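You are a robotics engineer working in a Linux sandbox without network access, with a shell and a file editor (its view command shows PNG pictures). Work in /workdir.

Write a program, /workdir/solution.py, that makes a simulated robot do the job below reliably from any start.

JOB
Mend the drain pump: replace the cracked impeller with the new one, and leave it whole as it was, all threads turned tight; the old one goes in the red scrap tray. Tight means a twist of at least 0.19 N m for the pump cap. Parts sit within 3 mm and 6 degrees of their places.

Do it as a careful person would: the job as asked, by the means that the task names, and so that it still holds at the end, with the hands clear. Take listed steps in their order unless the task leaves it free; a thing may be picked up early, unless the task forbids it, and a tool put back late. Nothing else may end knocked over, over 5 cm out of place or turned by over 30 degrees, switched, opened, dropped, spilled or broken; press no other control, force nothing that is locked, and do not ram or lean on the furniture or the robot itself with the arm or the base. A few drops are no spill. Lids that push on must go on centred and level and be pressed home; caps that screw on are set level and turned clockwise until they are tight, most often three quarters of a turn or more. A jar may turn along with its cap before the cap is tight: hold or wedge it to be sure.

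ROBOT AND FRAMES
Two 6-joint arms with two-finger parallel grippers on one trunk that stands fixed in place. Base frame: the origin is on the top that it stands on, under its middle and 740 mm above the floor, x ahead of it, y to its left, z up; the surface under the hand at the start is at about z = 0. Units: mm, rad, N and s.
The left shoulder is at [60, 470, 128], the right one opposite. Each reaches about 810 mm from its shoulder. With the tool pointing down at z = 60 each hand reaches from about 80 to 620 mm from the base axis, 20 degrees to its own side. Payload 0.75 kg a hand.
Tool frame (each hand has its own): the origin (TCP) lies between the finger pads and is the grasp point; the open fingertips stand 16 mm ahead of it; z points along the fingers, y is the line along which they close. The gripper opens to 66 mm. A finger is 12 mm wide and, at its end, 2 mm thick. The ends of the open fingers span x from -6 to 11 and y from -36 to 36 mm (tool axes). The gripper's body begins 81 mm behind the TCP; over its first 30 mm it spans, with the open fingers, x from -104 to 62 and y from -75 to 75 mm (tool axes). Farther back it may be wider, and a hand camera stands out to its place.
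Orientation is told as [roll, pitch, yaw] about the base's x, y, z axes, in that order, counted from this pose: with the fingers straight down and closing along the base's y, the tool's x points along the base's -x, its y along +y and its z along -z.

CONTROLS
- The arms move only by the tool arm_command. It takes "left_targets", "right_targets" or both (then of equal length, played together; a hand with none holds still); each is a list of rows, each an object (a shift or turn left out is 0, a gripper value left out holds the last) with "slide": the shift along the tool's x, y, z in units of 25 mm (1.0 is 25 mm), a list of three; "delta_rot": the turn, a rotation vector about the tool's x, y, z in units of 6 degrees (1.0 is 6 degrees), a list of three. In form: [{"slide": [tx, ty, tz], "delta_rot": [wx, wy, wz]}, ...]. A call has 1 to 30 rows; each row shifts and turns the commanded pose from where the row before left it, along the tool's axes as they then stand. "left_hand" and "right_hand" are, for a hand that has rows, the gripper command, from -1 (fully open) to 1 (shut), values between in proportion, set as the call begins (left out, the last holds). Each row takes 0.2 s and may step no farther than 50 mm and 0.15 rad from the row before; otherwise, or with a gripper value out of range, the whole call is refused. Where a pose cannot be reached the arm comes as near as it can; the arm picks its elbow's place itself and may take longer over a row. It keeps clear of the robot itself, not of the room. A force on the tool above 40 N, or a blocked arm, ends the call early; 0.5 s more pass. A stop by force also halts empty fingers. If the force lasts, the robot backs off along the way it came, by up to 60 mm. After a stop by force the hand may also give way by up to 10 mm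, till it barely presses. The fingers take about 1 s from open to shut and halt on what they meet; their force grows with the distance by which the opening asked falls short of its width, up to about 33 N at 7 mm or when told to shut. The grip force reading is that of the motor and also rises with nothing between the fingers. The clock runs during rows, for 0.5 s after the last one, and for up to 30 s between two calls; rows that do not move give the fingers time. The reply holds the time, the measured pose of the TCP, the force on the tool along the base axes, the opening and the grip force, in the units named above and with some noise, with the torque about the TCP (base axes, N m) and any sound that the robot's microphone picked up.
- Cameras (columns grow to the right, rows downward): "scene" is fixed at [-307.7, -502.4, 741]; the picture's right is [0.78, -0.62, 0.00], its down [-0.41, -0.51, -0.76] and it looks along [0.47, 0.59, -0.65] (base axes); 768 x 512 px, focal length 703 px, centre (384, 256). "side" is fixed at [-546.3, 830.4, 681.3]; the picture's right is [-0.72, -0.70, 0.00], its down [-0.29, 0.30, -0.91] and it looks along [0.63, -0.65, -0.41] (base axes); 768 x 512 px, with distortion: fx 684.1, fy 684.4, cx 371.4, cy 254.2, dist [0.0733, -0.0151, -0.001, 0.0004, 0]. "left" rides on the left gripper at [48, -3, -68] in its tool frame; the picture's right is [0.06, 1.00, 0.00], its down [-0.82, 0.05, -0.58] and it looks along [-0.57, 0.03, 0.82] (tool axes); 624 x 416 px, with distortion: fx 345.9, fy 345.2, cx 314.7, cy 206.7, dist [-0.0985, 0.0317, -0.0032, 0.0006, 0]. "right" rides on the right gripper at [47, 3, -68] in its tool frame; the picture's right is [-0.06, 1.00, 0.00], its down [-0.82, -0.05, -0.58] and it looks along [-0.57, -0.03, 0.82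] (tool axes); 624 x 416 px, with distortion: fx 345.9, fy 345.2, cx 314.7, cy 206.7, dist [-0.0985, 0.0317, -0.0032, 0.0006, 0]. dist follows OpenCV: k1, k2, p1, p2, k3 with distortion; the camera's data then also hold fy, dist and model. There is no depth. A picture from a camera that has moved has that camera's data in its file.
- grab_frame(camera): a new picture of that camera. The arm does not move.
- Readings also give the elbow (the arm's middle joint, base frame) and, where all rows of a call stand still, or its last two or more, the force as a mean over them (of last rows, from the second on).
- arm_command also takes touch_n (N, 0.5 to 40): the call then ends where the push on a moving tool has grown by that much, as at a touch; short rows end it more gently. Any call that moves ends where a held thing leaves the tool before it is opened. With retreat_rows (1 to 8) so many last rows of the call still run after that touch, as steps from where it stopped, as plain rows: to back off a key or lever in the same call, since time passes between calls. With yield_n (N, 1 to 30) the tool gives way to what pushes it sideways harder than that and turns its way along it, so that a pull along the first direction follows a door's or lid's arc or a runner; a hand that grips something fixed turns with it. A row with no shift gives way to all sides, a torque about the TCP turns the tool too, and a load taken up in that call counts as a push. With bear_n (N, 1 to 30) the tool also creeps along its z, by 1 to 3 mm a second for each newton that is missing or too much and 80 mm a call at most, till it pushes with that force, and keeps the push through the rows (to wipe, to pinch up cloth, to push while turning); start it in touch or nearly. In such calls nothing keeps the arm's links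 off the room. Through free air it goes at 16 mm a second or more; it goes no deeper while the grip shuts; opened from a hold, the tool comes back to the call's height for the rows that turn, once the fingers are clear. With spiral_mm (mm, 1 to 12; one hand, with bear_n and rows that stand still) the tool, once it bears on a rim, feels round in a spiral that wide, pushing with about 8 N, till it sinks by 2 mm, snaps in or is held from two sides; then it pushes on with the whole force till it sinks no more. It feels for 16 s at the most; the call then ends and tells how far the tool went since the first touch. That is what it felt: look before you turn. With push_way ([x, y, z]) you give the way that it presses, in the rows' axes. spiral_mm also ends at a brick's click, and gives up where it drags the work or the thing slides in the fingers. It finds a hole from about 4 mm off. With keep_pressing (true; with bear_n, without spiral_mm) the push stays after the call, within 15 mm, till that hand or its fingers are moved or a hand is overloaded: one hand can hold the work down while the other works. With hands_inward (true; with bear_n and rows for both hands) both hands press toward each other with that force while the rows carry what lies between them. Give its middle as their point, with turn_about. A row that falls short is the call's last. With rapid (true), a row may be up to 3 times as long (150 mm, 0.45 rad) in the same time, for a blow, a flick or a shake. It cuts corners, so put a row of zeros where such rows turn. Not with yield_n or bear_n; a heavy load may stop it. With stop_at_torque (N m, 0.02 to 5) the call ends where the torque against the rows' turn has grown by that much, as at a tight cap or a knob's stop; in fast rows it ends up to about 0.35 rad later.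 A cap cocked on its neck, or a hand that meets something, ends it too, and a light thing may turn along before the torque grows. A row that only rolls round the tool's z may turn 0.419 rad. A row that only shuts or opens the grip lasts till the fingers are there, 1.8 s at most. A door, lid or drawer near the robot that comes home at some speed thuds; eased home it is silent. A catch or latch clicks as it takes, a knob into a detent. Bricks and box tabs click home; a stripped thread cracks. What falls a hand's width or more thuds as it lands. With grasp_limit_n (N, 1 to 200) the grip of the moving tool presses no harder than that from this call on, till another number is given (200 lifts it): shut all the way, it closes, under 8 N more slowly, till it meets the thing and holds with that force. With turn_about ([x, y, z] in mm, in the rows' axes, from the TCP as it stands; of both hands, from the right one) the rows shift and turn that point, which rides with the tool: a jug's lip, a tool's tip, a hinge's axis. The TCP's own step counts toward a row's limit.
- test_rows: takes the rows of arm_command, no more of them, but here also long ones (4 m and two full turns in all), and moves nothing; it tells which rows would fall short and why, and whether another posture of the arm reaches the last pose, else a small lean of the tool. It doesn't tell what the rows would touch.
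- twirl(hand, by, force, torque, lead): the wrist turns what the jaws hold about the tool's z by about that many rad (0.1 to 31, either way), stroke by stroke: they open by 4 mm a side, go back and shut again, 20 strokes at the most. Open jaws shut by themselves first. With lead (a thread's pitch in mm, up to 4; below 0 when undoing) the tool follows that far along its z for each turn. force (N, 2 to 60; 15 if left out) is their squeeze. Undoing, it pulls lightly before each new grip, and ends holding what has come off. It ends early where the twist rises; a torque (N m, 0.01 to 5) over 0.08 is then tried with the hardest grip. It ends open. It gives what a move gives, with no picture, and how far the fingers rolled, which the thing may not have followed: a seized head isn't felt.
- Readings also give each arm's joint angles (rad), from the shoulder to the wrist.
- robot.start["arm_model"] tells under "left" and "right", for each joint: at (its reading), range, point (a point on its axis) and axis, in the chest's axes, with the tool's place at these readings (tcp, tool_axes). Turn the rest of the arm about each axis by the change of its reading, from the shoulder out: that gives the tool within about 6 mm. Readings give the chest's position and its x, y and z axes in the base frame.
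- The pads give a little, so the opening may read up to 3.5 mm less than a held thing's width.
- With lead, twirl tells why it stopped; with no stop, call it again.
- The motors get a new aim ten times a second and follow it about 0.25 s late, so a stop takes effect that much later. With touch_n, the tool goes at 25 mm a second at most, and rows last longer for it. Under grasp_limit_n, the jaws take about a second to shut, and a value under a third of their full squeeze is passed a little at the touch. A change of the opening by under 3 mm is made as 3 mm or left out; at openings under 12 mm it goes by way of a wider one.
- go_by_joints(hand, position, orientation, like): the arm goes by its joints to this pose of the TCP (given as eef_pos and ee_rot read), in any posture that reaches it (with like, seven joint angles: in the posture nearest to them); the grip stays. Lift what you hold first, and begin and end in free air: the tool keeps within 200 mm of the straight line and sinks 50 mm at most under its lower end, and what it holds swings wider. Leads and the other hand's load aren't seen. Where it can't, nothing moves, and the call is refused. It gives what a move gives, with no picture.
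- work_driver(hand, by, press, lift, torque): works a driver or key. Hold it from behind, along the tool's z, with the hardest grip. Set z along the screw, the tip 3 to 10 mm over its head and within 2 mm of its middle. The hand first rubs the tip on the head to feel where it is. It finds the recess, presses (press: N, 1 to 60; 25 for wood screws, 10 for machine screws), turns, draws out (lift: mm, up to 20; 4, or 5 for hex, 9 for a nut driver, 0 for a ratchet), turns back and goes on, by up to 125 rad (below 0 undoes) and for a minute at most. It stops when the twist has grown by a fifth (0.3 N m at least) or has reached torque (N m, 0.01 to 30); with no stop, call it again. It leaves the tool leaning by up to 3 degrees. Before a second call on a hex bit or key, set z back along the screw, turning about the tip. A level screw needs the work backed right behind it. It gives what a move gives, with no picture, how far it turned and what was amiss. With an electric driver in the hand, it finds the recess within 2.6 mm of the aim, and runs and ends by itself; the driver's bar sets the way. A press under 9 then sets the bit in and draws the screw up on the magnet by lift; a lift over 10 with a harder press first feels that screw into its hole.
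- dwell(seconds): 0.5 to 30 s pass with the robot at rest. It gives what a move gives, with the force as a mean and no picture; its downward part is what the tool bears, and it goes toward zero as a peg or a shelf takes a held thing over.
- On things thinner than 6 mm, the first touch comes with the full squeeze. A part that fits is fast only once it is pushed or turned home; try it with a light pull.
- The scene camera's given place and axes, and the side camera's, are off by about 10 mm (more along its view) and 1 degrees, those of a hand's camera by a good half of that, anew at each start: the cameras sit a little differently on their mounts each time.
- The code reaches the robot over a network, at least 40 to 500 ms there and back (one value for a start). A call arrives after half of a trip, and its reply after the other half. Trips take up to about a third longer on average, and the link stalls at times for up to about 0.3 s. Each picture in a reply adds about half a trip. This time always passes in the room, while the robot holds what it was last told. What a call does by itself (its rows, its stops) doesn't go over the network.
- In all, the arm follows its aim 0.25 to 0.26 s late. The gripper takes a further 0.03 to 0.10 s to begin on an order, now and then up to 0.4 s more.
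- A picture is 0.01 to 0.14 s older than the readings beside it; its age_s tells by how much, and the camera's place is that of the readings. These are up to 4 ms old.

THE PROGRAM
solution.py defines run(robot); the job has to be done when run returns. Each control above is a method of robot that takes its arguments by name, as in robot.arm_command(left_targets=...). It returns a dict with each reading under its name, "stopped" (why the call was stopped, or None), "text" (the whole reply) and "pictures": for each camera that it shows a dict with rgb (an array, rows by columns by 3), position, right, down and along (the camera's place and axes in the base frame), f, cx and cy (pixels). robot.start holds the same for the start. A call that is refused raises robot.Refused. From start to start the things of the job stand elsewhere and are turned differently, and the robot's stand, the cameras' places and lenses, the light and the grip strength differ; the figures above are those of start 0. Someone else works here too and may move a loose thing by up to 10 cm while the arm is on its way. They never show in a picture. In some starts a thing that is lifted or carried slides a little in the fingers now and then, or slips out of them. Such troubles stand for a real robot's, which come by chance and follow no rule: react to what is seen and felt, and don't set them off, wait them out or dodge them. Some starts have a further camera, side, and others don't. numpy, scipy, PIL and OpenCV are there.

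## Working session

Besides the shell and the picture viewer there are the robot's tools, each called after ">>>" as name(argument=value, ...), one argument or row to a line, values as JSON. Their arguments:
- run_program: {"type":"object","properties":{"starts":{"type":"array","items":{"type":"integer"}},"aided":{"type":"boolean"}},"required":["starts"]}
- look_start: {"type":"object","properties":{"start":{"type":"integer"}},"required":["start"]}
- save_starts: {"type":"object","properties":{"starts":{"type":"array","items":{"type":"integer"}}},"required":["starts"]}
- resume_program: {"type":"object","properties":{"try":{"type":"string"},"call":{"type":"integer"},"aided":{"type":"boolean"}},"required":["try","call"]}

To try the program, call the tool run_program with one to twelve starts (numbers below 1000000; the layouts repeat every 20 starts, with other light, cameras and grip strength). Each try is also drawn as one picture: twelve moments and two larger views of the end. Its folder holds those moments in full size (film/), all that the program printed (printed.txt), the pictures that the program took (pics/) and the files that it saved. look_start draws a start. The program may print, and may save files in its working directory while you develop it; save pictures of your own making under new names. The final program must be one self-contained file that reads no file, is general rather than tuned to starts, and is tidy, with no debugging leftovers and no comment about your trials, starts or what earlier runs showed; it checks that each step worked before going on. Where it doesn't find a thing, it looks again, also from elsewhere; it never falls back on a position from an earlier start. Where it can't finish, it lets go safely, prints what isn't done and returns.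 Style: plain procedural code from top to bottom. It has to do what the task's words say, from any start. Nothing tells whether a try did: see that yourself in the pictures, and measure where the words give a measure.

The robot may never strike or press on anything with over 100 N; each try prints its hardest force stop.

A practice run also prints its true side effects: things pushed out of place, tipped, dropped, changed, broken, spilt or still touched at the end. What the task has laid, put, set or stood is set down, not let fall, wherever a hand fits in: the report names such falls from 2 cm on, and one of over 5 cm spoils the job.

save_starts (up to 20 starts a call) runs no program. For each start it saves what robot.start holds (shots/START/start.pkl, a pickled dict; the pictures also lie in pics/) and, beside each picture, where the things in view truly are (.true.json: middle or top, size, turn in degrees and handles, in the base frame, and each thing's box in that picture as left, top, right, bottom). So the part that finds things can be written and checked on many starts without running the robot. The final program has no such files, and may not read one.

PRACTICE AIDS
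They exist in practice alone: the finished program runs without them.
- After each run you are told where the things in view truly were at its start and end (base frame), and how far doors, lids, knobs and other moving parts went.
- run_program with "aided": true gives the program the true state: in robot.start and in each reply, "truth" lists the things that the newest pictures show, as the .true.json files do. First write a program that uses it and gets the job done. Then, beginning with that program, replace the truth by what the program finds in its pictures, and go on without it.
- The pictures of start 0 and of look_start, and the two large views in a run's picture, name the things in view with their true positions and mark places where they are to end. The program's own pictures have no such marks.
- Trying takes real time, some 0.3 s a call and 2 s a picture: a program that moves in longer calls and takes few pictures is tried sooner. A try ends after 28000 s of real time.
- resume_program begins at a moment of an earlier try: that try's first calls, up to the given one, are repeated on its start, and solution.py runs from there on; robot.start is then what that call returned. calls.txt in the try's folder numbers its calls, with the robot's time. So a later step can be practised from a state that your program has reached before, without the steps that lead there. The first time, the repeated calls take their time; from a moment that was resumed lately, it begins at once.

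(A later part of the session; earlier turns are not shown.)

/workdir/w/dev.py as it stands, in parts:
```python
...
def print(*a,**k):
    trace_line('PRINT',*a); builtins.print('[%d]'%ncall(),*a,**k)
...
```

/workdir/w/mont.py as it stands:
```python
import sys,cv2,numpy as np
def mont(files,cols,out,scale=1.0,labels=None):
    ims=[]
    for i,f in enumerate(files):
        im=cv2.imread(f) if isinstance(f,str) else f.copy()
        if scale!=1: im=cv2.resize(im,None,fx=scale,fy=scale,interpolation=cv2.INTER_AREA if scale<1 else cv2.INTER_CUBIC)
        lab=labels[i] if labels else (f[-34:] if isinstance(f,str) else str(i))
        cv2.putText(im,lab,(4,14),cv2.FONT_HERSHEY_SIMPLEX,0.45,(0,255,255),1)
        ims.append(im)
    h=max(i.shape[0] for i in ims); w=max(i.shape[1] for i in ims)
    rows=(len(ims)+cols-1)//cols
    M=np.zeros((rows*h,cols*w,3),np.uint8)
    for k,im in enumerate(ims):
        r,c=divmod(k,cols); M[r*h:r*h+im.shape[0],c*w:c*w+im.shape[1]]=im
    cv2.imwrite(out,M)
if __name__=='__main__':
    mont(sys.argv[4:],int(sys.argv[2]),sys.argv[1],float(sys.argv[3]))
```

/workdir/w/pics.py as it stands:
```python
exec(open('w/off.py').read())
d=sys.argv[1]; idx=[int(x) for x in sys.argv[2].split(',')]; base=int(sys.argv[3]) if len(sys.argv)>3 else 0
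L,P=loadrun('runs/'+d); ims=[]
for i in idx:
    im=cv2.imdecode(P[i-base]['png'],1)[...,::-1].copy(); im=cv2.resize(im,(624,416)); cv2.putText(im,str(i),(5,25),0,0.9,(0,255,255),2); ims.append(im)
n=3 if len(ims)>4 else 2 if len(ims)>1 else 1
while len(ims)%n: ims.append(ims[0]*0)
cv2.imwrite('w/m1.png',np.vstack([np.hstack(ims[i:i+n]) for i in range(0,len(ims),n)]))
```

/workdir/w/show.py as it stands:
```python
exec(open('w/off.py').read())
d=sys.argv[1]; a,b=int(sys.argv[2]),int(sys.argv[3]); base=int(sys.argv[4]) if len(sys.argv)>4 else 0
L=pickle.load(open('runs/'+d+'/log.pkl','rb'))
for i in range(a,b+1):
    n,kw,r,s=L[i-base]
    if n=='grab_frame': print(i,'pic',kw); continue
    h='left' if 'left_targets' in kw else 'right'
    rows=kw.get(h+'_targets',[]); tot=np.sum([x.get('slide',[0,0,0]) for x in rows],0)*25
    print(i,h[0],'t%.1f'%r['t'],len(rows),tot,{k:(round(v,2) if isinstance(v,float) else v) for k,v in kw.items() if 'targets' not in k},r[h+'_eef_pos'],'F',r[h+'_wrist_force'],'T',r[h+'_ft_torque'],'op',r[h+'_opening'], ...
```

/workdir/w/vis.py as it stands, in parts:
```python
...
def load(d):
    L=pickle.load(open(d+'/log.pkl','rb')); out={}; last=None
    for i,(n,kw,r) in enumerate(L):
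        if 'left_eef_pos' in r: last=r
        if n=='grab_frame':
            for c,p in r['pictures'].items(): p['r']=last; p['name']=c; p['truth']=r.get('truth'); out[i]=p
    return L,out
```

```bash
cd /workdir; python3 w/show.py 026_start26 118 131 | cut -c1-220; grep -E "\[1[12][0-9] t=" runs/026_start26/trace.txt | cut -c1-220; echo; grep -E "\[2[6-9][0-9] t=" runs/026_start20/trace.txt | cut -c1-220;  python3 w/show.py 026_start20 270 287 | cut -c1-220
```

```text
118 pic {'camera': 'left'}
119 l t193.2 1 [0 0 0] {'left_hand': -1.0} [103.2, 266.3, 204.0] F [0.8, -4.4, 1.5] T [-0.12, 0.02, -0.04] op 66.0 0.0 
120 l t195.1 6 [-129.23   49.32   20.3 ] {} [182.8, 158.5, 183.9] F [-2.3, 6.6, -2.7] T [-0.06, 0.08, -0.02] op 66.0 0.1 
121 pic {'camera': 'left'}
122 l t197.1 1 [0 0 0] {'left_hand': -0.09} [183.7, 158.2, 184.0] F [-1.6, 3.3, -0.5] T [0.17, -0.03, 0.02] op 36.0 0.1 
123 l t198.6 4 [-61.08  -3.16  -2.96] {} [202.3, 100.0, 185.2] F [-3.3, 7.5, -3.1] T [-0.14, -0.12, 0.0] op 36.0 0.1 
124 l t199.7 2 [-0.04 -1.1  20.71] {} [201.7, 97.6, 169.4] F [-0.1, -0.4, 3.0] T [0.15, 0.12, -0.02] op 36.0 0.1 
125 l t200.7 2 [1.76 1.93 2.69] {} [202.2, 99.1, 165.6] F [0.3, -0.9, 3.8] T [0.15, 0.1, 0.02] op 36.0 0.0 
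126 l t202.5 6 [ 0.23 -2.39 24.35] {'touch_n': 15} [200.9, 101.1, 157.1] F [-2.5, 7.0, -1.0] T [-0.14, -0.09, 0.02] op 36.0 0.0 stopped in row 5 (left hand): the force on the tool changed by as much
127 l t204.0 4 [-0.99 -0.27 13.15] {} [201.0, 100.8, 156.3] F [-3.8, 7.2, 18.6] T [0.33, 0.19, 0.03] op 36.0 0.1 
128 l t205.4 4 [  1.46   2.29 -39.  ] {} [202.0, 100.1, 173.3] F [-0.5, -1.0, -4.5] T [-0.16, -0.09, 0.01] op 36.0 0.1 
129 l t207.7 8 [186.92 -56.73 -23.39] {} [103.6, 265.9, 203.5] F [1.3, -3.9, 1.7] T [-0.18, 0.04, -0.03] op 36.0 0.1 
130 pic {'camera': 'left'}
131 l t209.3 1 [0 0 0] {'left_hand': -1.0} [102.9, 266.4, 203.8] F [0.7, -5.1, 1.8] T [-0.16, 0.05, -0.03] op 66.0 0.1 
  [113 t=181] take_hold['left', 'cap', -1.24] tool(191.9 94.0 139.1 | -126.0 tilt 0.1) F=[0.2, -0.9, 5.7] T=[0.15, 0.18, -0.02] op=13.2 tcp in part [ 0.12  0.06 35.44] tilt [ 0.09 -0.1 ]
  [114 t=184] twist['left', 2.48] False tool(190.6 93.6 140.4 | 15.1 tilt 0.2) F=[-1.5, 5.2, 3.7] T=[-0.12, 0.1, -0.05] op=13.2
  [118 t=192] find_room['left', 'cap'] [102.23 213.83   0.  ]
  [121 t=195] find_pump['left'] (191.4 94.0 0.0 | 67.9 tilt 0.0) true(196 98 0 | -111 tilt 0) off=[ 0.03 -0.21  0.2   3.28 -0.89 -1.4 ]
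  [121 t=195] find_in_pump['left', 'cap'] (191.6 94.0 104.8 | 104.0 tilt 0.0)true(196 98 105 | 16 tilt 0)
  [121 t=195] find_cap['left'] unscrewed 935.5
  [127 t=204] lower['left'] RAISED Trouble('the left hand met something on its way down')
  [127 t=204] take_hold['left', 'cap', -1.24] RAISED Trouble('the left hand met something on its way down')
[127 t=204] take_cap_off[] RAISED Trouble('the left hand met something on its way down')
[128 t=205] > take_cap_off[]

  [265 t=418] calibrate_arm['right'] (260.2 40.2 0.0 | 115.2 tilt 0.0) true(255 42 0 | -65 tilt 0) off=[ 0.01 -0.22 -0.   -0.74 -1.13 -0.85]
  [270 t=424] find_tray['red tray', 'right'] (264.0 -252.0 0.0 | 112.0 tilt 0.0)true(257 -250 0 | -70 tilt 0)
  [272 t=426] is_scrapped['right'] False true(145 -46 0 | -81 tilt 0)
  [277 t=432] find_outside['right', 'cracked impeller'] (151.1 -48.0 -0.4 | 8.3 tilt 0.0)true(145 -46 0 | -81 tilt 0)
  [277 t=432] > pick_up['right', 'cracked impeller']
    [285 t=446] take_hold['right', 'cracked impeller'] RAISED Trouble('the fingers missed the cracked impeller')
  [285 t=446] pick_up['right', 'cracked impeller'] RAISED Trouble('the fingers missed the cracked impeller')
[285 t=446] scrap_old_impeller[] RAISED Trouble('the fingers missed the cracked impeller')
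[287 t=449] > scrap_old_impeller[]
  [290 t=457] find_room['left', 'cracked impeller'] [150.18 -49.81   0.  ]
  [290 t=457] find_in_pump['left', 'cracked impeller'] Nonetrue(116 16 0 | -86 tilt 0)
  [295 t=466] find_tray['red tray', 'right'] (264.0 -252.0 0.0 | 112.0 tilt 0.0)true(257 -250 0 | -70 tilt 0)
  [297 t=468] is_scrapped['right'] False true(116 16 0 | -86 tilt 0)
270 pic {'camera': 'right'}
271 r t425.9 4 [-21.27 -63.2   65.39] {} [222.7, -288.2, 194.0] F [-0.8, 1.3, 4.1] T [-0.14, 0.15, 0.0] op 66.0 0.1 
272 pic {'camera': 'right'}
273 r t427.1 1 [0 0 0] {'right_hand': -1.0} [222.7, -288.3, 193.7] F [0.4, 0.5, 3.2] T [-0.1, 0.16, -0.04] op 66.0 0.0 
274 r t429.6 9 [-120.23  169.25   -7.76] {} [140.5, -98.2, 195.6] F [-1.4, -5.9, -2.2] T [0.0, 0.07, -0.04] op 66.0 0.1 
275 pic {'camera': 'right'}
276 r t431.6 5 [-22.87   2.65 100.13] {} [143.9, -75.6, 100.4] F [-0.2, 2.0, 3.6] T [-0.23, 0.01, 0.02] op 66.0 0.0 
277 pic {'camera': 'right'}
278 r t433.5 1 [0 0 0] {'right_hand': 0.21} [143.8, -76.1, 99.2] F [1.0, 2.6, 3.4] T [-0.25, 0.0, -0.02] op 26.0 0.1 
279 r t435.2 5 [-28.86  -2.55  41.24] {} [147.3, -51.0, 54.0] F [-1.2, -7.9, -0.5] T [0.04, 0.03, -0.01] op 26.0 0.0 
280 r t437.1 6 [ 0.76 -1.45 24.61] {'touch_n': 15} [148.3, -47.0, 32.4] F [-0.1, 1.4, 3.5] T [-0.24, -0.05, 0.07] op 26.0 0.1 
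281 r t438.2 2 [ 0.93  0.39 -7.97] {} [147.0, -50.6, 29.7] F [1.1, 7.4, -1.9] T [-0.01, -0.06, 0.08] op 26.0 0.1 
282 r t439.3 2 [-0.52 -0.63 -1.01] {} [148.4, -50.3, 30.3] F [2.1, 9.0, -1.5] T [-0.19, -0.04, 0.05] op 26.0 0.1 
283 r t440.6 1 [0 0 0] {'right_hand': 1.0} [148.4, -50.4, 30.5] F [0.5, 5.3, -3.4] T [0.19, -0.07, 0.04] op 0.0 25.4 
284 r t442.3 1 [0 0 0] {'right_hand': 0.21} [148.6, -50.5, 30.5] F [0.8, 0.2, 0.0] T [-0.03, 0.07, -0.04] op 26.0 0.0 
285 r t446.4 17 [   0.93    3.9  -154.51] {} [146.3, -51.0, 181.0] F [-0.2, -0.3, -4.9] T [0.22, 0.06, 0.01] op 26.0 0.3 
286 l t447.4 1 [0 0 0] {'left_hand': -0.17} [292.8, 439.1, 246.1] F [-2.4, -0.4, -0.7] T [0.05, -0.21, 0.02] op 38.5 0.0 
287 r t449.4 1 [0 0 0] {'right_hand': -0.15} [146.4, -50.7, 181.7] F [-0.7, -2.2, -1.2] T [0.17, 0.06, 0.01] op 38.0 0.1 
```

```bash
cd /workdir; python3 - <<'EOF'
import pickle
L=pickle.load(open('runs/026_start26/log.pkl','rb'))
for i in (0,1,2,262,264,265,272,294,295,296):
    r=L[i][2]; print(i,r['right_eef_pos'],r['right_elbow'],r['right_joint angles'],r['right_ee_rot'], r['stopped'] if i else '')
print(L[0][2]['chest position'])
for i,(n,kw,r,s) in enumerate(L):
    if 'right_targets' in kw and i>295: print(i,r['right_eef_pos'],r['right_elbow'],r['stopped'])
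EOF
ls runs/026_start26/film; python3 w/pics.py 026_start26 121,133,263,109
```

```text
0 [287.5, -22.6, 247.0] [163.9, -267.1, 332.0] [1.1, 0.646, 0.0, 0.531, 0.002, 1.983, 1.094] [-0.014, 0.008, 0.005] 
1 [287.8, -21.9, 244.5] [163.9, -267.1, 332.0] [1.1, 0.648, 0.0, 0.539, 0.002, 1.974, 1.094] [-0.016, 0.008, 0.005] None
2 [287.8, -446.9, 251.9] [-10.2, -476.0, 426.1] [0.084, -0.428, 0.0, 1.913, 0.019, 1.656, -0.461] [0.017, -0.011, 0.545] None
262 [284.9, -447.7, 251.7] [-14.1, -476.1, 425.0] [0.079, -0.442, 0.0, 1.923, 0.021, 1.653, -0.473] [0.016, -0.017, 0.553] None
264 [284.9, -447.7, 251.7] [-14.1, -476.1, 425.0] [0.079, -0.442, 0.0, 1.923, 0.021, 1.653, -0.473] [0.016, -0.017, 0.553] None
265 [275.2, -387.0, 240.6] [-3.1, -493.9, 426.0] [0.36, -0.419, 0.0, 1.943, 0.01, 1.627, -0.279] [0.012, 0.005, 0.639] stopped in row 4 (right hand): the arm was blocked; the commanded pose is now the measured one
272 [343.5, -161.2, 256.2] [144.9, -377.0, 407.1] [0.831, 0.23, 0.0, 1.175, -0.009, 1.752, 0.005] [-0.009, 0.014, 0.824] None
294 [153.2, -34.5, 186.9] [89.8, -329.0, 398.1] [1.36, 0.297, 0.0, 1.311, 0.0, 1.529, -0.314] [-0.002, -0.005, 1.672] None
295 [253.8, -337.3, 231.3] [6.9, -504.8, 426.9] [0.583, -0.405, 0.0, 1.962, 0.019, 1.592, -0.279] [0.021, 0.002, 0.862] stopped in row 14 (right hand): the arm was blocked (upper arm on something outside); the commanded pose is now the measured one
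296 [252.9, -335.5, 231.4] [6.9, -504.8, 426.9] [0.59, -0.405, 0.0, 1.962, 0.023, 1.592, -0.281] [0.024, 0.0, 0.869] None
[0.0, -0.0, 127.9]
296 [252.9, -335.5, 231.4] [6.9, -504.8, 426.9] None
304 [341.8, -156.5, 255.8] [146.0, -374.0, 406.1] None
306 [277.3, -230.1, 262.8] [75.2, -453.1, 432.9] None
308 [299.2, -201.1, 198.1] [101.0, -424.0, 428.0] None
310 [299.1, -201.5, 196.3] [102.0, -423.0, 427.1] None
311 [141.5, -85.3, 199.4] [79.1, -377.2, 419.0] None
313 [154.4, -57.0, 101.1] [90.9, -334.1, 400.0] None
315 [154.5, -57.3, 100.3] [90.9, -334.1, 400.0] None
316 [159.5, -34.4, 58.7] [98.9, -300.0, 380.3] None
317 [159.2, -32.7, 59.0] [98.0, -300.0, 380.1] None
318 [158.4, -30.7, 38.9] [100.0, -293.0, 374.0] None
319 [158.1, -32.5, 33.8] [100.0, -292.0, 373.0] None
320 [158.1, -32.6, 33.6] [100.0, -292.0, 373.0] None
321 [157.9, -34.1, 182.5] [93.0, -324.9, 395.0] None
323 [334.4, -160.8, 187.3] [135.9, -385.0, 412.0] None
324 [335.5, -158.7, 77.2] [153.9, -364.9, 399.2] None
325 [335.0, -160.8, 48.6] [161.1, -357.0, 394.0] None
326 [335.1, -160.7, 36.7] [164.1, -353.1, 391.0] None
327 [335.2, -161.4, 34.9] [164.7, -352.0, 390.0] None
328 [334.2, -162.8, 183.1] [135.9, -384.9, 412.0] None
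329 [338.9, -156.4, 260.6] [141.9, -378.1, 408.2] None
331 [272.1, -231.1, 262.9] [71.9, -456.0, 433.1] None
333 [298.2, -201.1, 198.1] [100.9, -424.1, 427.9] None
335 [297.9, -200.9, 195.7] [101.9, -423.1, 426.8] None
336 [287.4, -446.2, 252.2] [-12.2, -477.0, 425.0] None
613 [291.3, -443.9, 245.7] [-4.0, -476.9, 426.8] None
00_0s.png
01_21s.png
02_59s.png
03_97s.png
04_146s.png
05_205s.png
06_317s.png
07_442s.png
08_577s.png
09_676s.png
10_794s.png
11_927s.pngTraceback (most recent call last):
  File "/workdir/w/pics.py", line 5, in <module>
    im=cv2.imdecode(P[i-base]['png'],1)[...,::-1].copy(); im=cv2.resize(im,(624,416)); cv2.putText(im,str(i),(5,25),0,0.9,(0,255,255),2); ims.append(im)
                    ~^^^^^^^^
KeyError: 109
```

View /workdir/runs/026_start26/film.png

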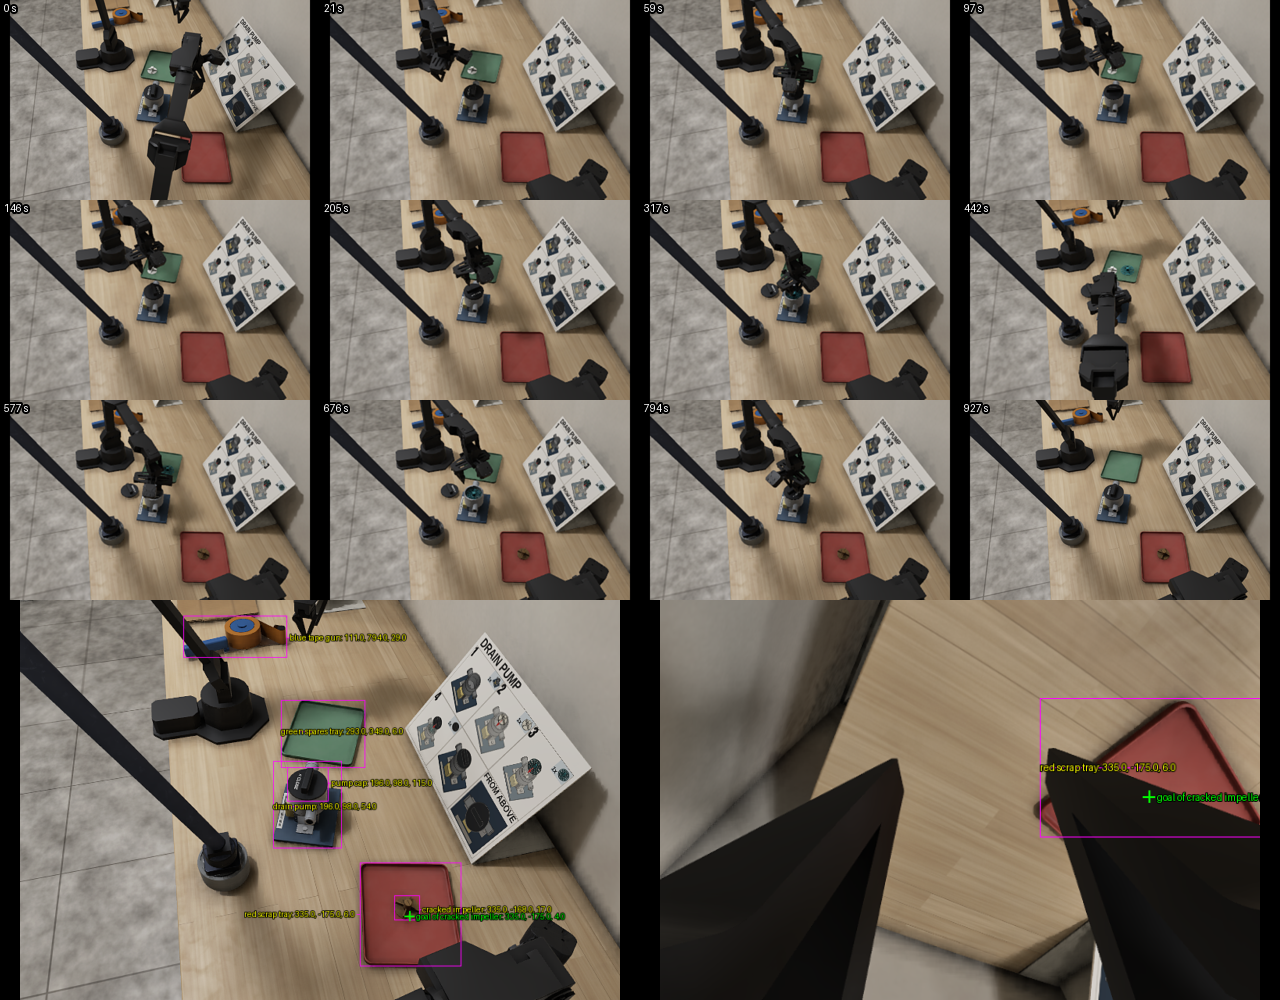

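```bash
cd /workdir; ls runs/026_start26/pics | head; grep -l "blocked" runs/*/trace.txt; python3 w/pics.py 026_start26 121,133,263,273; python3 - <<'EOF'
import pickle,glob
for d in sorted(glob.glob('runs/02[016]_*')):
    L=pickle.load(open(d+'/log.pkl','rb'))
    el=[r['right_elbow'] for n,kw,r,s in L if 'right_elbow' in r]; ll=[r['left_elbow'] for n,kw,r,s in L if 'left_elbow' in r]
    print(d,'right elbow min y',min(e[1] for e in el),'min x',min(e[0] for e in el),'| left max y',max(e[1] for e in ll),'min x',min(e[0] for e in ll), L[0][2]['arm_model']['right']['point'][1], list(L[0][2]['pictures']))
EOF
```

```text
000_left.json
000_left.png
000_right.json
000_right.png
000_scene.json
000_scene.png
000_side.json
000_side.png
004_scene.json
004_scene.png
runs/022_start20/trace.txt
runs/022_start21/trace.txt
runs/022_start23/trace.txt
runs/022_start26/trace.txt
runs/022_start29/trace.txt
runs/026_start26/trace.txt
runs/020_start10 right elbow min y -523.9 min x -14.0 | left max y 560.1 min x -31.2 [60.0, -470.0, 0.0] ['scene', 'right', 'left', 'side']
runs/020_start12 right elbow min y -498.9 min x -12.9 | left max y 561.9 min x -20.1 [60.0, -470.0, 0.0] ['scene', 'right', 'left', 'side']
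runs/020_start17 right elbow min y -500.2 min x -14.1 | left max y 514.9 min x -14.1 [60.0, -470.0, 0.0] ['scene', 'right', 'left', 'side']
runs/020_start6 right elbow min y -478.1 min x -12.1 | left max y 561.0 min x -38.0 [60.0, -470.0, 0.0] ['scene', 'right', 'left', 'side']
runs/020_start8 right elbow min y -485.0 min x -16.2 | left max y 528.9 min x -16.2 [60.0, -470.0, 0.0] ['scene', 'right', 'left', 'side']
runs/020_start9 right elbow min y -564.9 min x -14.1 | left max y 553.0 min x -59.8 [60.0, -470.0, 0.0] ['scene', 'right', 'left', 'side']
runs/021_start11 right elbow min y -512.1 min x -13.1 | left max y 533.0 min x -12.1 [60.0, -470.0, 0.0] ['scene', 'right', 'left', 'side']
runs/021_start13 right elbow min y -509.3 min x -13.8 | left max y 561.9 min x -10.8 [60.0, -470.0, 0.0] ['scene', 'right', 'left', 'side']
runs/021_start14 right elbow min y -492.9 min x -11.9 | left max y 562.1 min x -28.1 [60.0, -470.0, 0.0] ['scene', 'right', 'left', 'side']
runs/021_start16 right elbow min y -510.1 min x -12.9 | left max y 583.1 min x -34.1 [60.0, -470.0, 0.0] ['scene', 'right', 'left', 'side']
runs/021_start18 right elbow min y -544.9 min x -26.0 | left max y 540.0 min x -13.9 [60.0, -470.0, 0.0] ['scene', 'right', 'left', 'side']
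runs/021_start19 right elbow min y -503.1 min x -15.1 | left max y 507.0 min x -21.0 [60.0, -470.0, 0.0] ['scene', 'right', 'left', 'side']
runs/021_start35 right elbow min y -520.0 min x -13.0 | left max y 516.0 min x -13.1 [60.0, -470.0, 0.0] ['scene', 'right', 'left', 'side']
runs/021_start37 right elbow min y -493.8 min x -13.0 | left max y 517.0 min x -12.1 [60.0, -470.0, 0.0] ['scene', 'right', 'left', 'side']
runs/026_start12 right elbow min y -499.1 min x -13.0 | left max y 558.9 min x -19.9 [60.0, -470.0, 0.0] ['scene', 'right', 'left', 'side']
runs/026_start20 right elbow min y -536.1 min x -16.2 | left max y 568.0 min x -33.9 [60.0, -470.0, 0.0] ['scene', 'right', 'left', 'side']
runs/026_start21 right elbow min y -477.1 min x -14.1 | left max y 556.0 min x -34.1 [60.0, -470.0, 0.0] ['scene', 'right', 'left', 'side']
runs/026_start23 right elbow min y -531.9 min x -12.9 | left max y 602.0 min x -14.1 [60.0, -470.0, 0.0] ['scene', 'right', 'left', 'side']
runs/026_start26 right elbow min y -504.8 min x -14.1 | left max y 562.2 min x -48.1 [60.0, -470.0, 0.0] ['scene', 'right', 'left', 'side']
runs/026_start29 right elbow min y -477.3 min x -14.1 | left max y 573.9 min x -62.9 [60.0, -470.0, 0.0] ['scene', 'right', 'left', 'side']
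```

>>> look_start(
  start=26,
)

```text
t: 0.0
left_eef_pos: [357.2, 336.8, 296.3]
left_ee_rot: [0.005, 0.012, -0.002]
left_wrist_force: [-0.3, 0.9, -0.1]
left_ft_torque: [0.0, -0.03, 0.02]
left_opening: 66.0
left_grip_force: 0.1
left_joint angles: [0.421, -0.08, 0.0, 1.435, 0.002, 1.801, 0.417]
left_elbow: [92.1, 455.9, 432.0]
right_eef_pos: [287.5, -22.6, 247.0]
right_ee_rot: [-0.014, 0.008, 0.005]
right_wrist_force: [0.8, 1.1, 0.9]
right_ft_torque: [-0.04, -0.01, 0.02]
right_opening: 66.0
right_grip_force: 0.0
right_joint angles: [1.1, 0.646, 0.0, 0.531, 0.002, 1.983, 1.094]
right_elbow: [163.9, -267.1, 332.0]
chest position: [0.0, -0.0, 127.9]
chest axes: [[1.0, 0.0, 0.0], [0.0, 1.0, 0.0], [0.0, 0.0, 1.0]]
pictures: runs/027_start26/pics/000_scene.png, runs/027_start26/pics/000_right.png, runs/027_start26/pics/000_left.png, runs/027_start26/pics/000_side.png
```

View /workdir/w/m1.png

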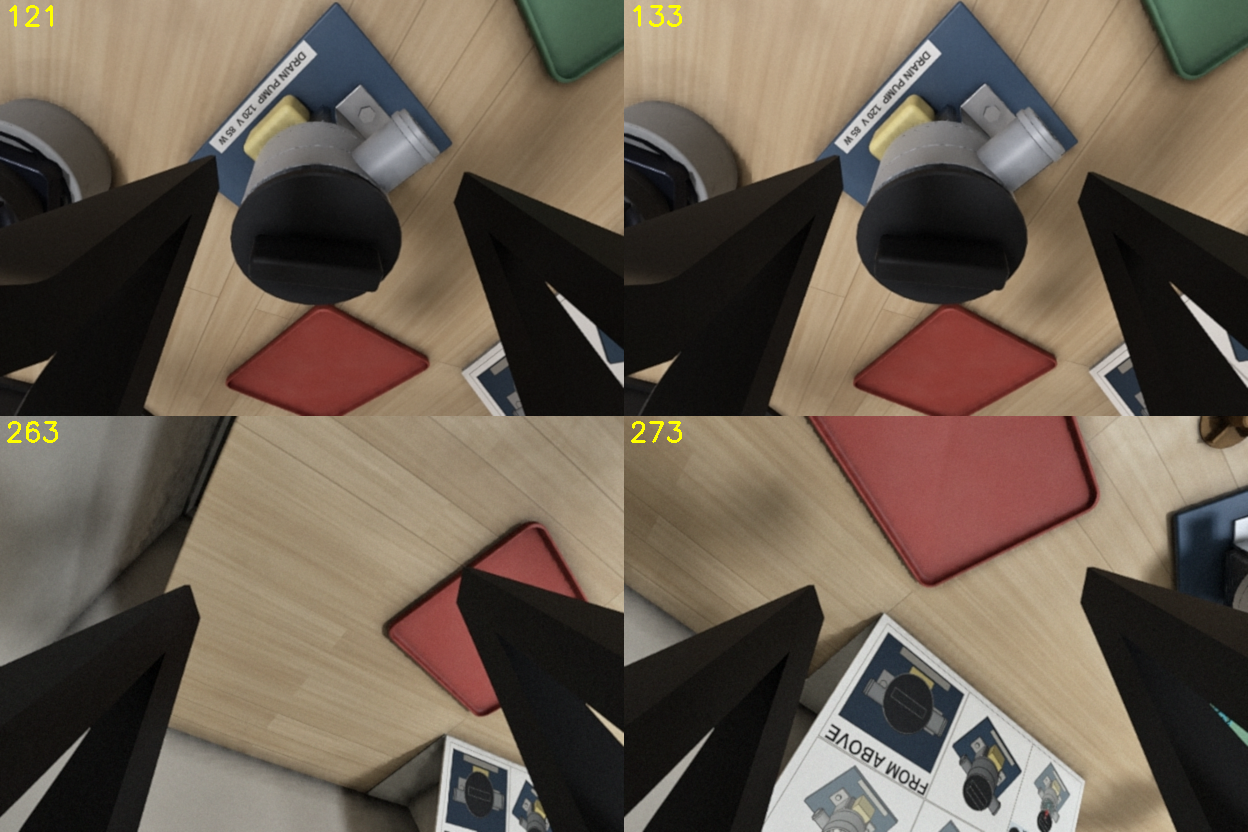

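View /workdir/runs/027_start26/pics/000_side.png

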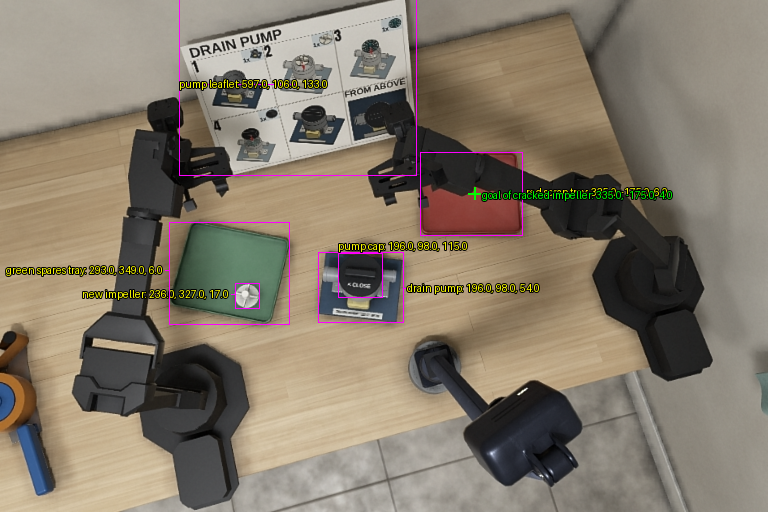

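```bash
cd /workdir; ls shots | tr '\n' ' '; python3 - <<'EOF'
import cv2,glob,numpy as np,os
ims=[]
for s in range(20):
    f=glob.glob('shots/%d/pics/*side.png'%s)
    im=cv2.resize(cv2.imread(f[0]),(384,256)) if f else np.zeros((256,384,3),np.uint8)
    cv2.putText(im,str(s),(5,25),0,0.9,(0,255,255),2); ims.append(im)
cv2.imwrite('w/m2.png',np.vstack([np.hstack(ims[i:i+4]) for i in range(0,20,4)]))
EOF
```

```text
0 1 10 11 12 13 14 15 16 17 18 19 2 3 4 5 6 7 8 9 
```

View /workdir/w/m2.png

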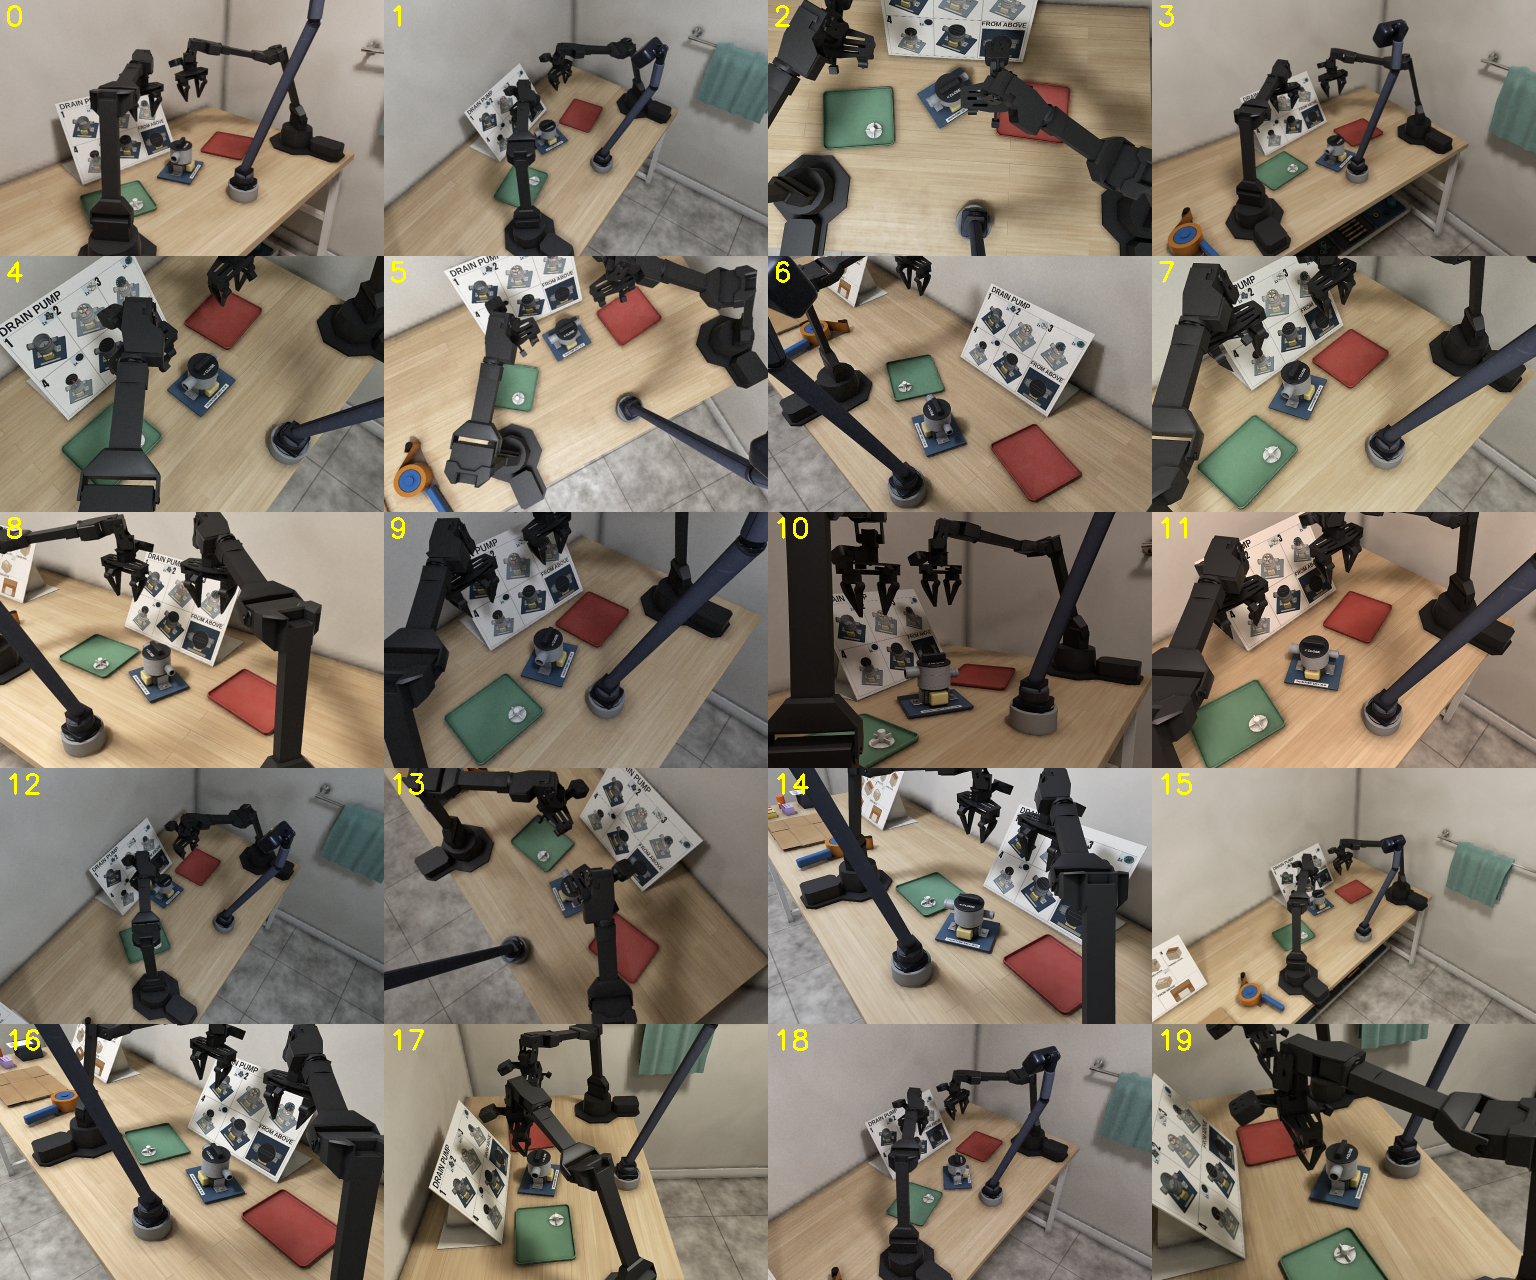

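```bash
cd /workdir; python3 - <<'EOF'
import json,glob,pickle,numpy as np
tg={}
for d in sorted(glob.glob('runs/0*_start*')):
    s=int(d.split('start')[-1])%20
    try: L=pickle.load(open(d+'/log.pkl','rb'))
    except Exception: continue
    for e in L:
        try: tr=e[2].get('truth') or []
        except Exception: continue
        for o in tr:
            if 'tape' in o['name']: tg[s]=o['centre'][:2]
for s in range(20):
    T={}
    for f in glob.glob('shots/%d/pics/*.true.json'%s):
        j=json.load(open(f)); j=j if isinstance(j,list) else j.get('things',j)
        for o in j: T[o['name']]=o
    c=lambda n: np.round(T[n].get('centre',T[n].get('top'))[:2]) if n in T else None
    r=c('red scrap tray'); p=c('drain pump')
    print(s,'tape',c('blue tape gun'),tg.get(s),'red',r,'r=%.0f az=%.2f'%(np.hypot(r[0]-60,r[1]+470),np.arctan2(r[1]+470,r[0]-60)),'pump',p,'rR=%.0f'%np.hypot(p[0]-60,p[1]+470),'leaf',c('pump leaflet'))
EOF
```

```text
0 tape None [61.0, 744.0] red [ 258. -250.] r=296 az=0.84 pump [255.  39.] rR=545 leaf [509. 132.]
1 tape None [61.0, 744.0] red [ 269. -226.] r=321 az=0.86 pump [309.  20.] rR=550 leaf [530.  65.]
2 tape None [111.0, 794.0] red [ 339. -165.] r=413 az=0.83 pump [365.  91.] rR=639 leaf [587.  83.]
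3 tape None [61.0, 694.0] red [ 260. -230.] r=312 az=0.88 pump [156.   1.] rR=481 leaf [506.  64.]
4 tape None [161.0, 744.0] red [ 403. -242.] r=412 az=0.59 pump [288.   7.] rR=529 leaf [589. 125.]
5 tape None [111.0, 794.0] red [ 334. -191.] r=391 az=0.79 pump [367.  80.] rR=630 leaf [591. 150.]
6 tape None [111.0, 794.0] red [ 335. -175.] r=403 az=0.82 pump [196.  98.] rR=584 leaf [597. 106.]
7 tape None [61.0, 744.0] red [ 311. -183.] r=381 az=0.85 pump [316.  45.] rR=575 leaf [530. -63.]
8 tape None [111.0, 694.0] red [ 369. -286.] r=360 az=0.54 pump [284.  -7.] rR=514 leaf [551.  89.]
9 tape None [11.0, 694.0] red [ 232. -235.] r=291 az=0.94 pump [215.  -2.] rR=493 leaf [ 465. -125.]
10 tape None None red [ 266. -224.] r=321 az=0.87 pump [245.  39.] rR=542 leaf [524. -64.]
11 tape None [111.0, 694.0] red [ 306. -264.] r=321 az=0.70 pump [247.   6.] rR=511 leaf [ 555. -104.]
12 tape None [61.0, 744.0] red [ 314. -234.] r=347 az=0.75 pump [359.  14.] rR=569 leaf [542.  40.]
13 tape None [161.0, 744.0] red [ 340. -225.] r=372 az=0.72 pump [302.  57.] rR=580 leaf [631. 113.]
14 tape None [61.0, 744.0] red [ 300. -208.] r=355 az=0.83 pump [211.  38.] rR=530 leaf [516.   5.]
15 tape None [111.0, 694.0] red [ 323. -287.] r=320 az=0.61 pump [391. -13.] rR=564 leaf [600. -71.]
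16 tape None [61.0, 744.0] red [ 294. -230.] r=335 az=0.80 pump [251.  26.] rR=532 leaf [488. 115.]
17 tape None [111.0, 694.0] red [ 362. -294.] r=350 az=0.53 pump [315. -18.] rR=519 leaf [526.  54.]
18 tape None [61.0, 694.0] red [ 265. -279.] r=280 az=0.75 pump [206. -10.] rR=483 leaf [520. -17.]
19 tape None [111.0, 694.0] red [ 328. -263.] r=339 az=0.66 pump [190.   3.] rR=491 leaf [549. -69.]
```

```bash
cd /workdir; python3 w/show.py 026_start21 178 192 | cut -c1-150; python3 w/pics.py 026_start21 181,189,192,219 && cp w/m1.png w/m2.png; python3 w/pics.py 026_start29 181,189,192,219; python3 -c "
import cv2,numpy as np
a=cv2.imread('w/m2.png'); b=cv2.imread('w/m1.png')
cv2.imwrite('w/m1.png',np.vstack([np.hstack([a[:416,624:],a[416:,:624]]),np.hstack([b[:416,624:],b[416:,:624]])]))"; cat w/off.py
```

```text
178 l t309.3 7 [  0.31  -1.27 -52.92] {} [308.9, 24.8, 159.5] F [0.6, -1.8, -5.0] T [-0.16, -0.11, 0.01] op 12.5 30.0 
179 l t310.5 2 [ 0.  0. -5.] {'left_hand': 0.39} [308.9, 25.1, 166.9] F [0.1, -0.7, -4.4] T [-0.15, -0.15, 0.03] op 19.6 0.0 
180 l t311.9 3 [0 0 0] {} [309.5, 25.2, 167.7] F [0.2, 1.1, -3.3] T [-0.17, -0.14, 0.03] op 19.6 0.0 
181 pic {'camera': 'left'}
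182 l t313.7 3 [-2.74 -1.72 -6.16] {} [310.7, 22.5, 185.9] F [-6.4, 10.6, -5.3] T [-0.18, -0.09, 0.01] op 19.6 0.1 
183 l t314.9 1 [0 0 0] {'left_hand': 1.0} [310.8, 22.4, 186.0] F [-4.6, 8.2, -3.6] T [-0.17, -0.1, 0.01] op 0.0 23.8 
184 l t316.2 1 [0 0 0] {'left_hand': 0.09} [310.8, 22.4, 186.0] F [-4.7, 8.1, -3.8] T [-0.15, -0.07, 0.03] op 30.0 0.0 
185 l t319.3 11 [280.98 -60.28 -16.01] {} [108.4, 223.7, 201.5] F [1.6, -5.5, 0.8] T [-0.22, 0.01, 0.0] op 30.0 0.1 
186 pic {'camera': 'left'}
187 l t321.1 1 [0 0 0] {'left_hand': -1.0} [107.6, 225.3, 201.2] F [1.9, -4.1, 0.4] T [0.01, 0.06, 0.03] op 65.9 0.0 
188 l t323.7 9 [-210.56   92.48   11.91] {} [276.1, 73.6, 183.9] F [-4.7, 7.7, -3.4] T [-0.18, -0.06, -0.01] op 65.9 0.0 
189 pic {'camera': 'left'}
190 l t325.7 3 [-44.07   0.8   -2.31] {} [303.3, 38.7, 184.7] F [-4.7, 9.0, -3.0] T [-0.12, -0.02, 0.01] op 65.9 0.0 
191 l t327.1 3 [ 0.94 -4.02 25.75] {} [302.5, 36.5, 151.1] F [5.6, -11.2, 0.9] T [0.23, 0.05, -0.02] op 65.9 0.0 
192 pic {'camera': 'left'}
import sys,pickle,os; sys.path.insert(0,'w')
for f in ('p0_const','p1_motion','p2_vision','p3_find','p4_job'):
    if os.path.exists(f'w/{f}.py'): exec(compile(open(f'w/{f}.py').read(),f,'exec'))
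from mont import mont
from scipy.optimize import least_squares
np.set_printoptions(precision=2, suppress=True, linewidth=220)
inv=np.linalg.inv
D=np.array([1,1,1,57.3,57.3,57.3])
def mk(camera,p):
    if 'r' in p: STATE['reading']=p['r']
    v=view_of(camera,p); v['rgb']=p['rgb']; return v
def loadlog(d):
    L=pickle.load(open(d+'/log.pkl','rb')); out={}; last=None
    for i,(n,kw,r) in enumerate(L):
        if 'left_eef_pos' in r: last=r
        if n=='grab_frame':
            for c,p in r['pictures'].items(): p['r']=last; p['name']=c; p['truth']=r.get('truth'); out[i]=p
    return L,out
def boot(st):
    STATE['reading']=st; WOOD.clear(); PLACES.clear()
    for h in HANDS: set_up_arm(h,st)
def drawfit(v,pose,shape,s=1,gamma=0.7,im=None):
    if im is None:
        im=(255*(v['rgb'][...,::-1]/255)**gamma).astype(np.uint8); im[v['clear']<0.5,0]=90
        im=cv2.resize(im,None,fx=s,fy=s,interpolation=cv2.INTER_CUBIC)
    for o in shape['outlines']:
        P,E,A,n=trace(v,pose,o,shape['bodies'],2.0); U=project(v,carry_over(pose,P))
        eye=inv(pose)[:3,3]; Q=o['points'].copy(); Q[((eye-Q)*o['normals']).sum(1)>0,2]-=o['depth']
        for u in project(v,carry_over(pose,Q)): cv2.circle(im,tuple(int(x) for x in ((u+.5)*s-.5)*16),12,(0,0,255),-1,cv2.LINE_AA,4)
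        for u,e,a in zip(U,E,A): cv2.circle(im,tuple(int(x) for x in ((e+.5)*s-.5)*16),18,(0,255,0) if abs((u-e)@a)<0.9 else (0,200,255),-1,cv2.LINE_AA,4)
    return im
def truth(r,name):
    for o in r.get('truth') or []:
        if o['name']==name: return o
def tpose(o): return level(list(o['centre'][:2])+[o['foot_top_z'][0]],np.radians(o['yaw']))
def classpic(v):
    im=np.zeros(v['light'].shape+(3,),np.uint8)+128
    for n,c in dict(wood=(140,190,220),navy=(200,60,0),teal=(200,200,0),green=(0,170,0),red=(0,0,220),brown=(20,70,140),white=(255,255,255),black=(0,0,0)).items(): im[v[n]>0.5]=c
    return im
def fit_dims(items, make, x0, doubt, reaches=(5,3,2), fixed_prior=None):
    """items: list of (view, pose in camera); make(x)->shape"""
    x=np.array(x0,float); n=len(x); ch=np.zeros((len(items),6))
    for reach in reaches:
        T=[]
        for (v,g),c in zip(items,ch):
            sh=make(x); pose=nudged(g,c); row=[]
            for k,o in enumerate(sh['outlines']):
                Pp,E,A,_=trace(v,pose,o,sh['bodies'],reach)
                eye=inv(pose)[:3,3]; Q=o['points'].copy(); low=((eye-Q)*o['normals']).sum(1)>0; Q[low,2]-=o['depth']
                idx=np.array([np.argmin(np.linalg.norm(Q-p,axis=1)) for p in Pp],int)
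                row.append((k,idx,low[idx],E,A))
            T.append(row)
        def res(z):
            sh=make(z[:n]); out=[(z[:n]-x0)/(fixed_prior if fixed_prior is not None else 3.0)]
            for j,((v,g),row) in enumerate(zip(items,T)):
                c=z[n+6*j:n+6*j+6]; pose=nudged(g,c); out.append(c/doubt)
                for k,idx,low,E,A in row:
                    if len(idx)==0: continue
                    o=sh['outlines'][k]; Q=o['points'][idx].copy(); Q[low,2]-=o['depth']
                    out.append(((project(v,carry_over(pose,Q))-E)*A).sum(1)/0.4)
            return np.concatenate(out)
        s=least_squares(res,np.r_[x,ch.ravel()],loss='cauchy',x_scale='jac')
        x=s.x[:n]; ch=s.x[n:].reshape(-1,6)
        print(reach,x,'median',np.median(abs(s.fun))*0.4)
    return x,[nudged(g,c) for (v,g),c in zip(items,ch)]

def loadrun(d):
    """new-format logs: returns LOG and dict index -> picture (with reading and snapshot)"""
    L=pickle.load(open(d+'/log.pkl','rb')); out={}; last=None
    for i,(n,kw,r,snap) in enumerate(L):
        if 'left_eef_pos' in r: last=r
        if n=='grab_frame':
            for c,p in r['pictures'].items():
                p['png']=p['rgb']; p['r']=last; p['name']=c; p['truth']=r.get('truth'); p['snap']=snap; out[i]=p
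    return L,out
import copy
def restore(p):
    s=copy.deepcopy(p['snap'])
    for d,k in ((ARMS,'ARMS'),(PLACES,'PLACES'),(WOOD,'WOOD'),(STATE,'STATE')): d.clear(); d.update(s[k])
    p=dict(p); p['rgb']=cv2.imdecode(p['png'],1)
    return mk(p['name'],p)
def rectify(v,pose,z,span,cell=0.25):
    pts=grid((0,0),span,cell,z); px=project(v,carry_over(inv(v['pose'])@pose,pts))
    return cv2.remap(v['rgb'][...,::-1].copy(),px[...,0].astype(np.float32),px[...,1].astype(np.float32),cv2.INTER_CUBIC)
```

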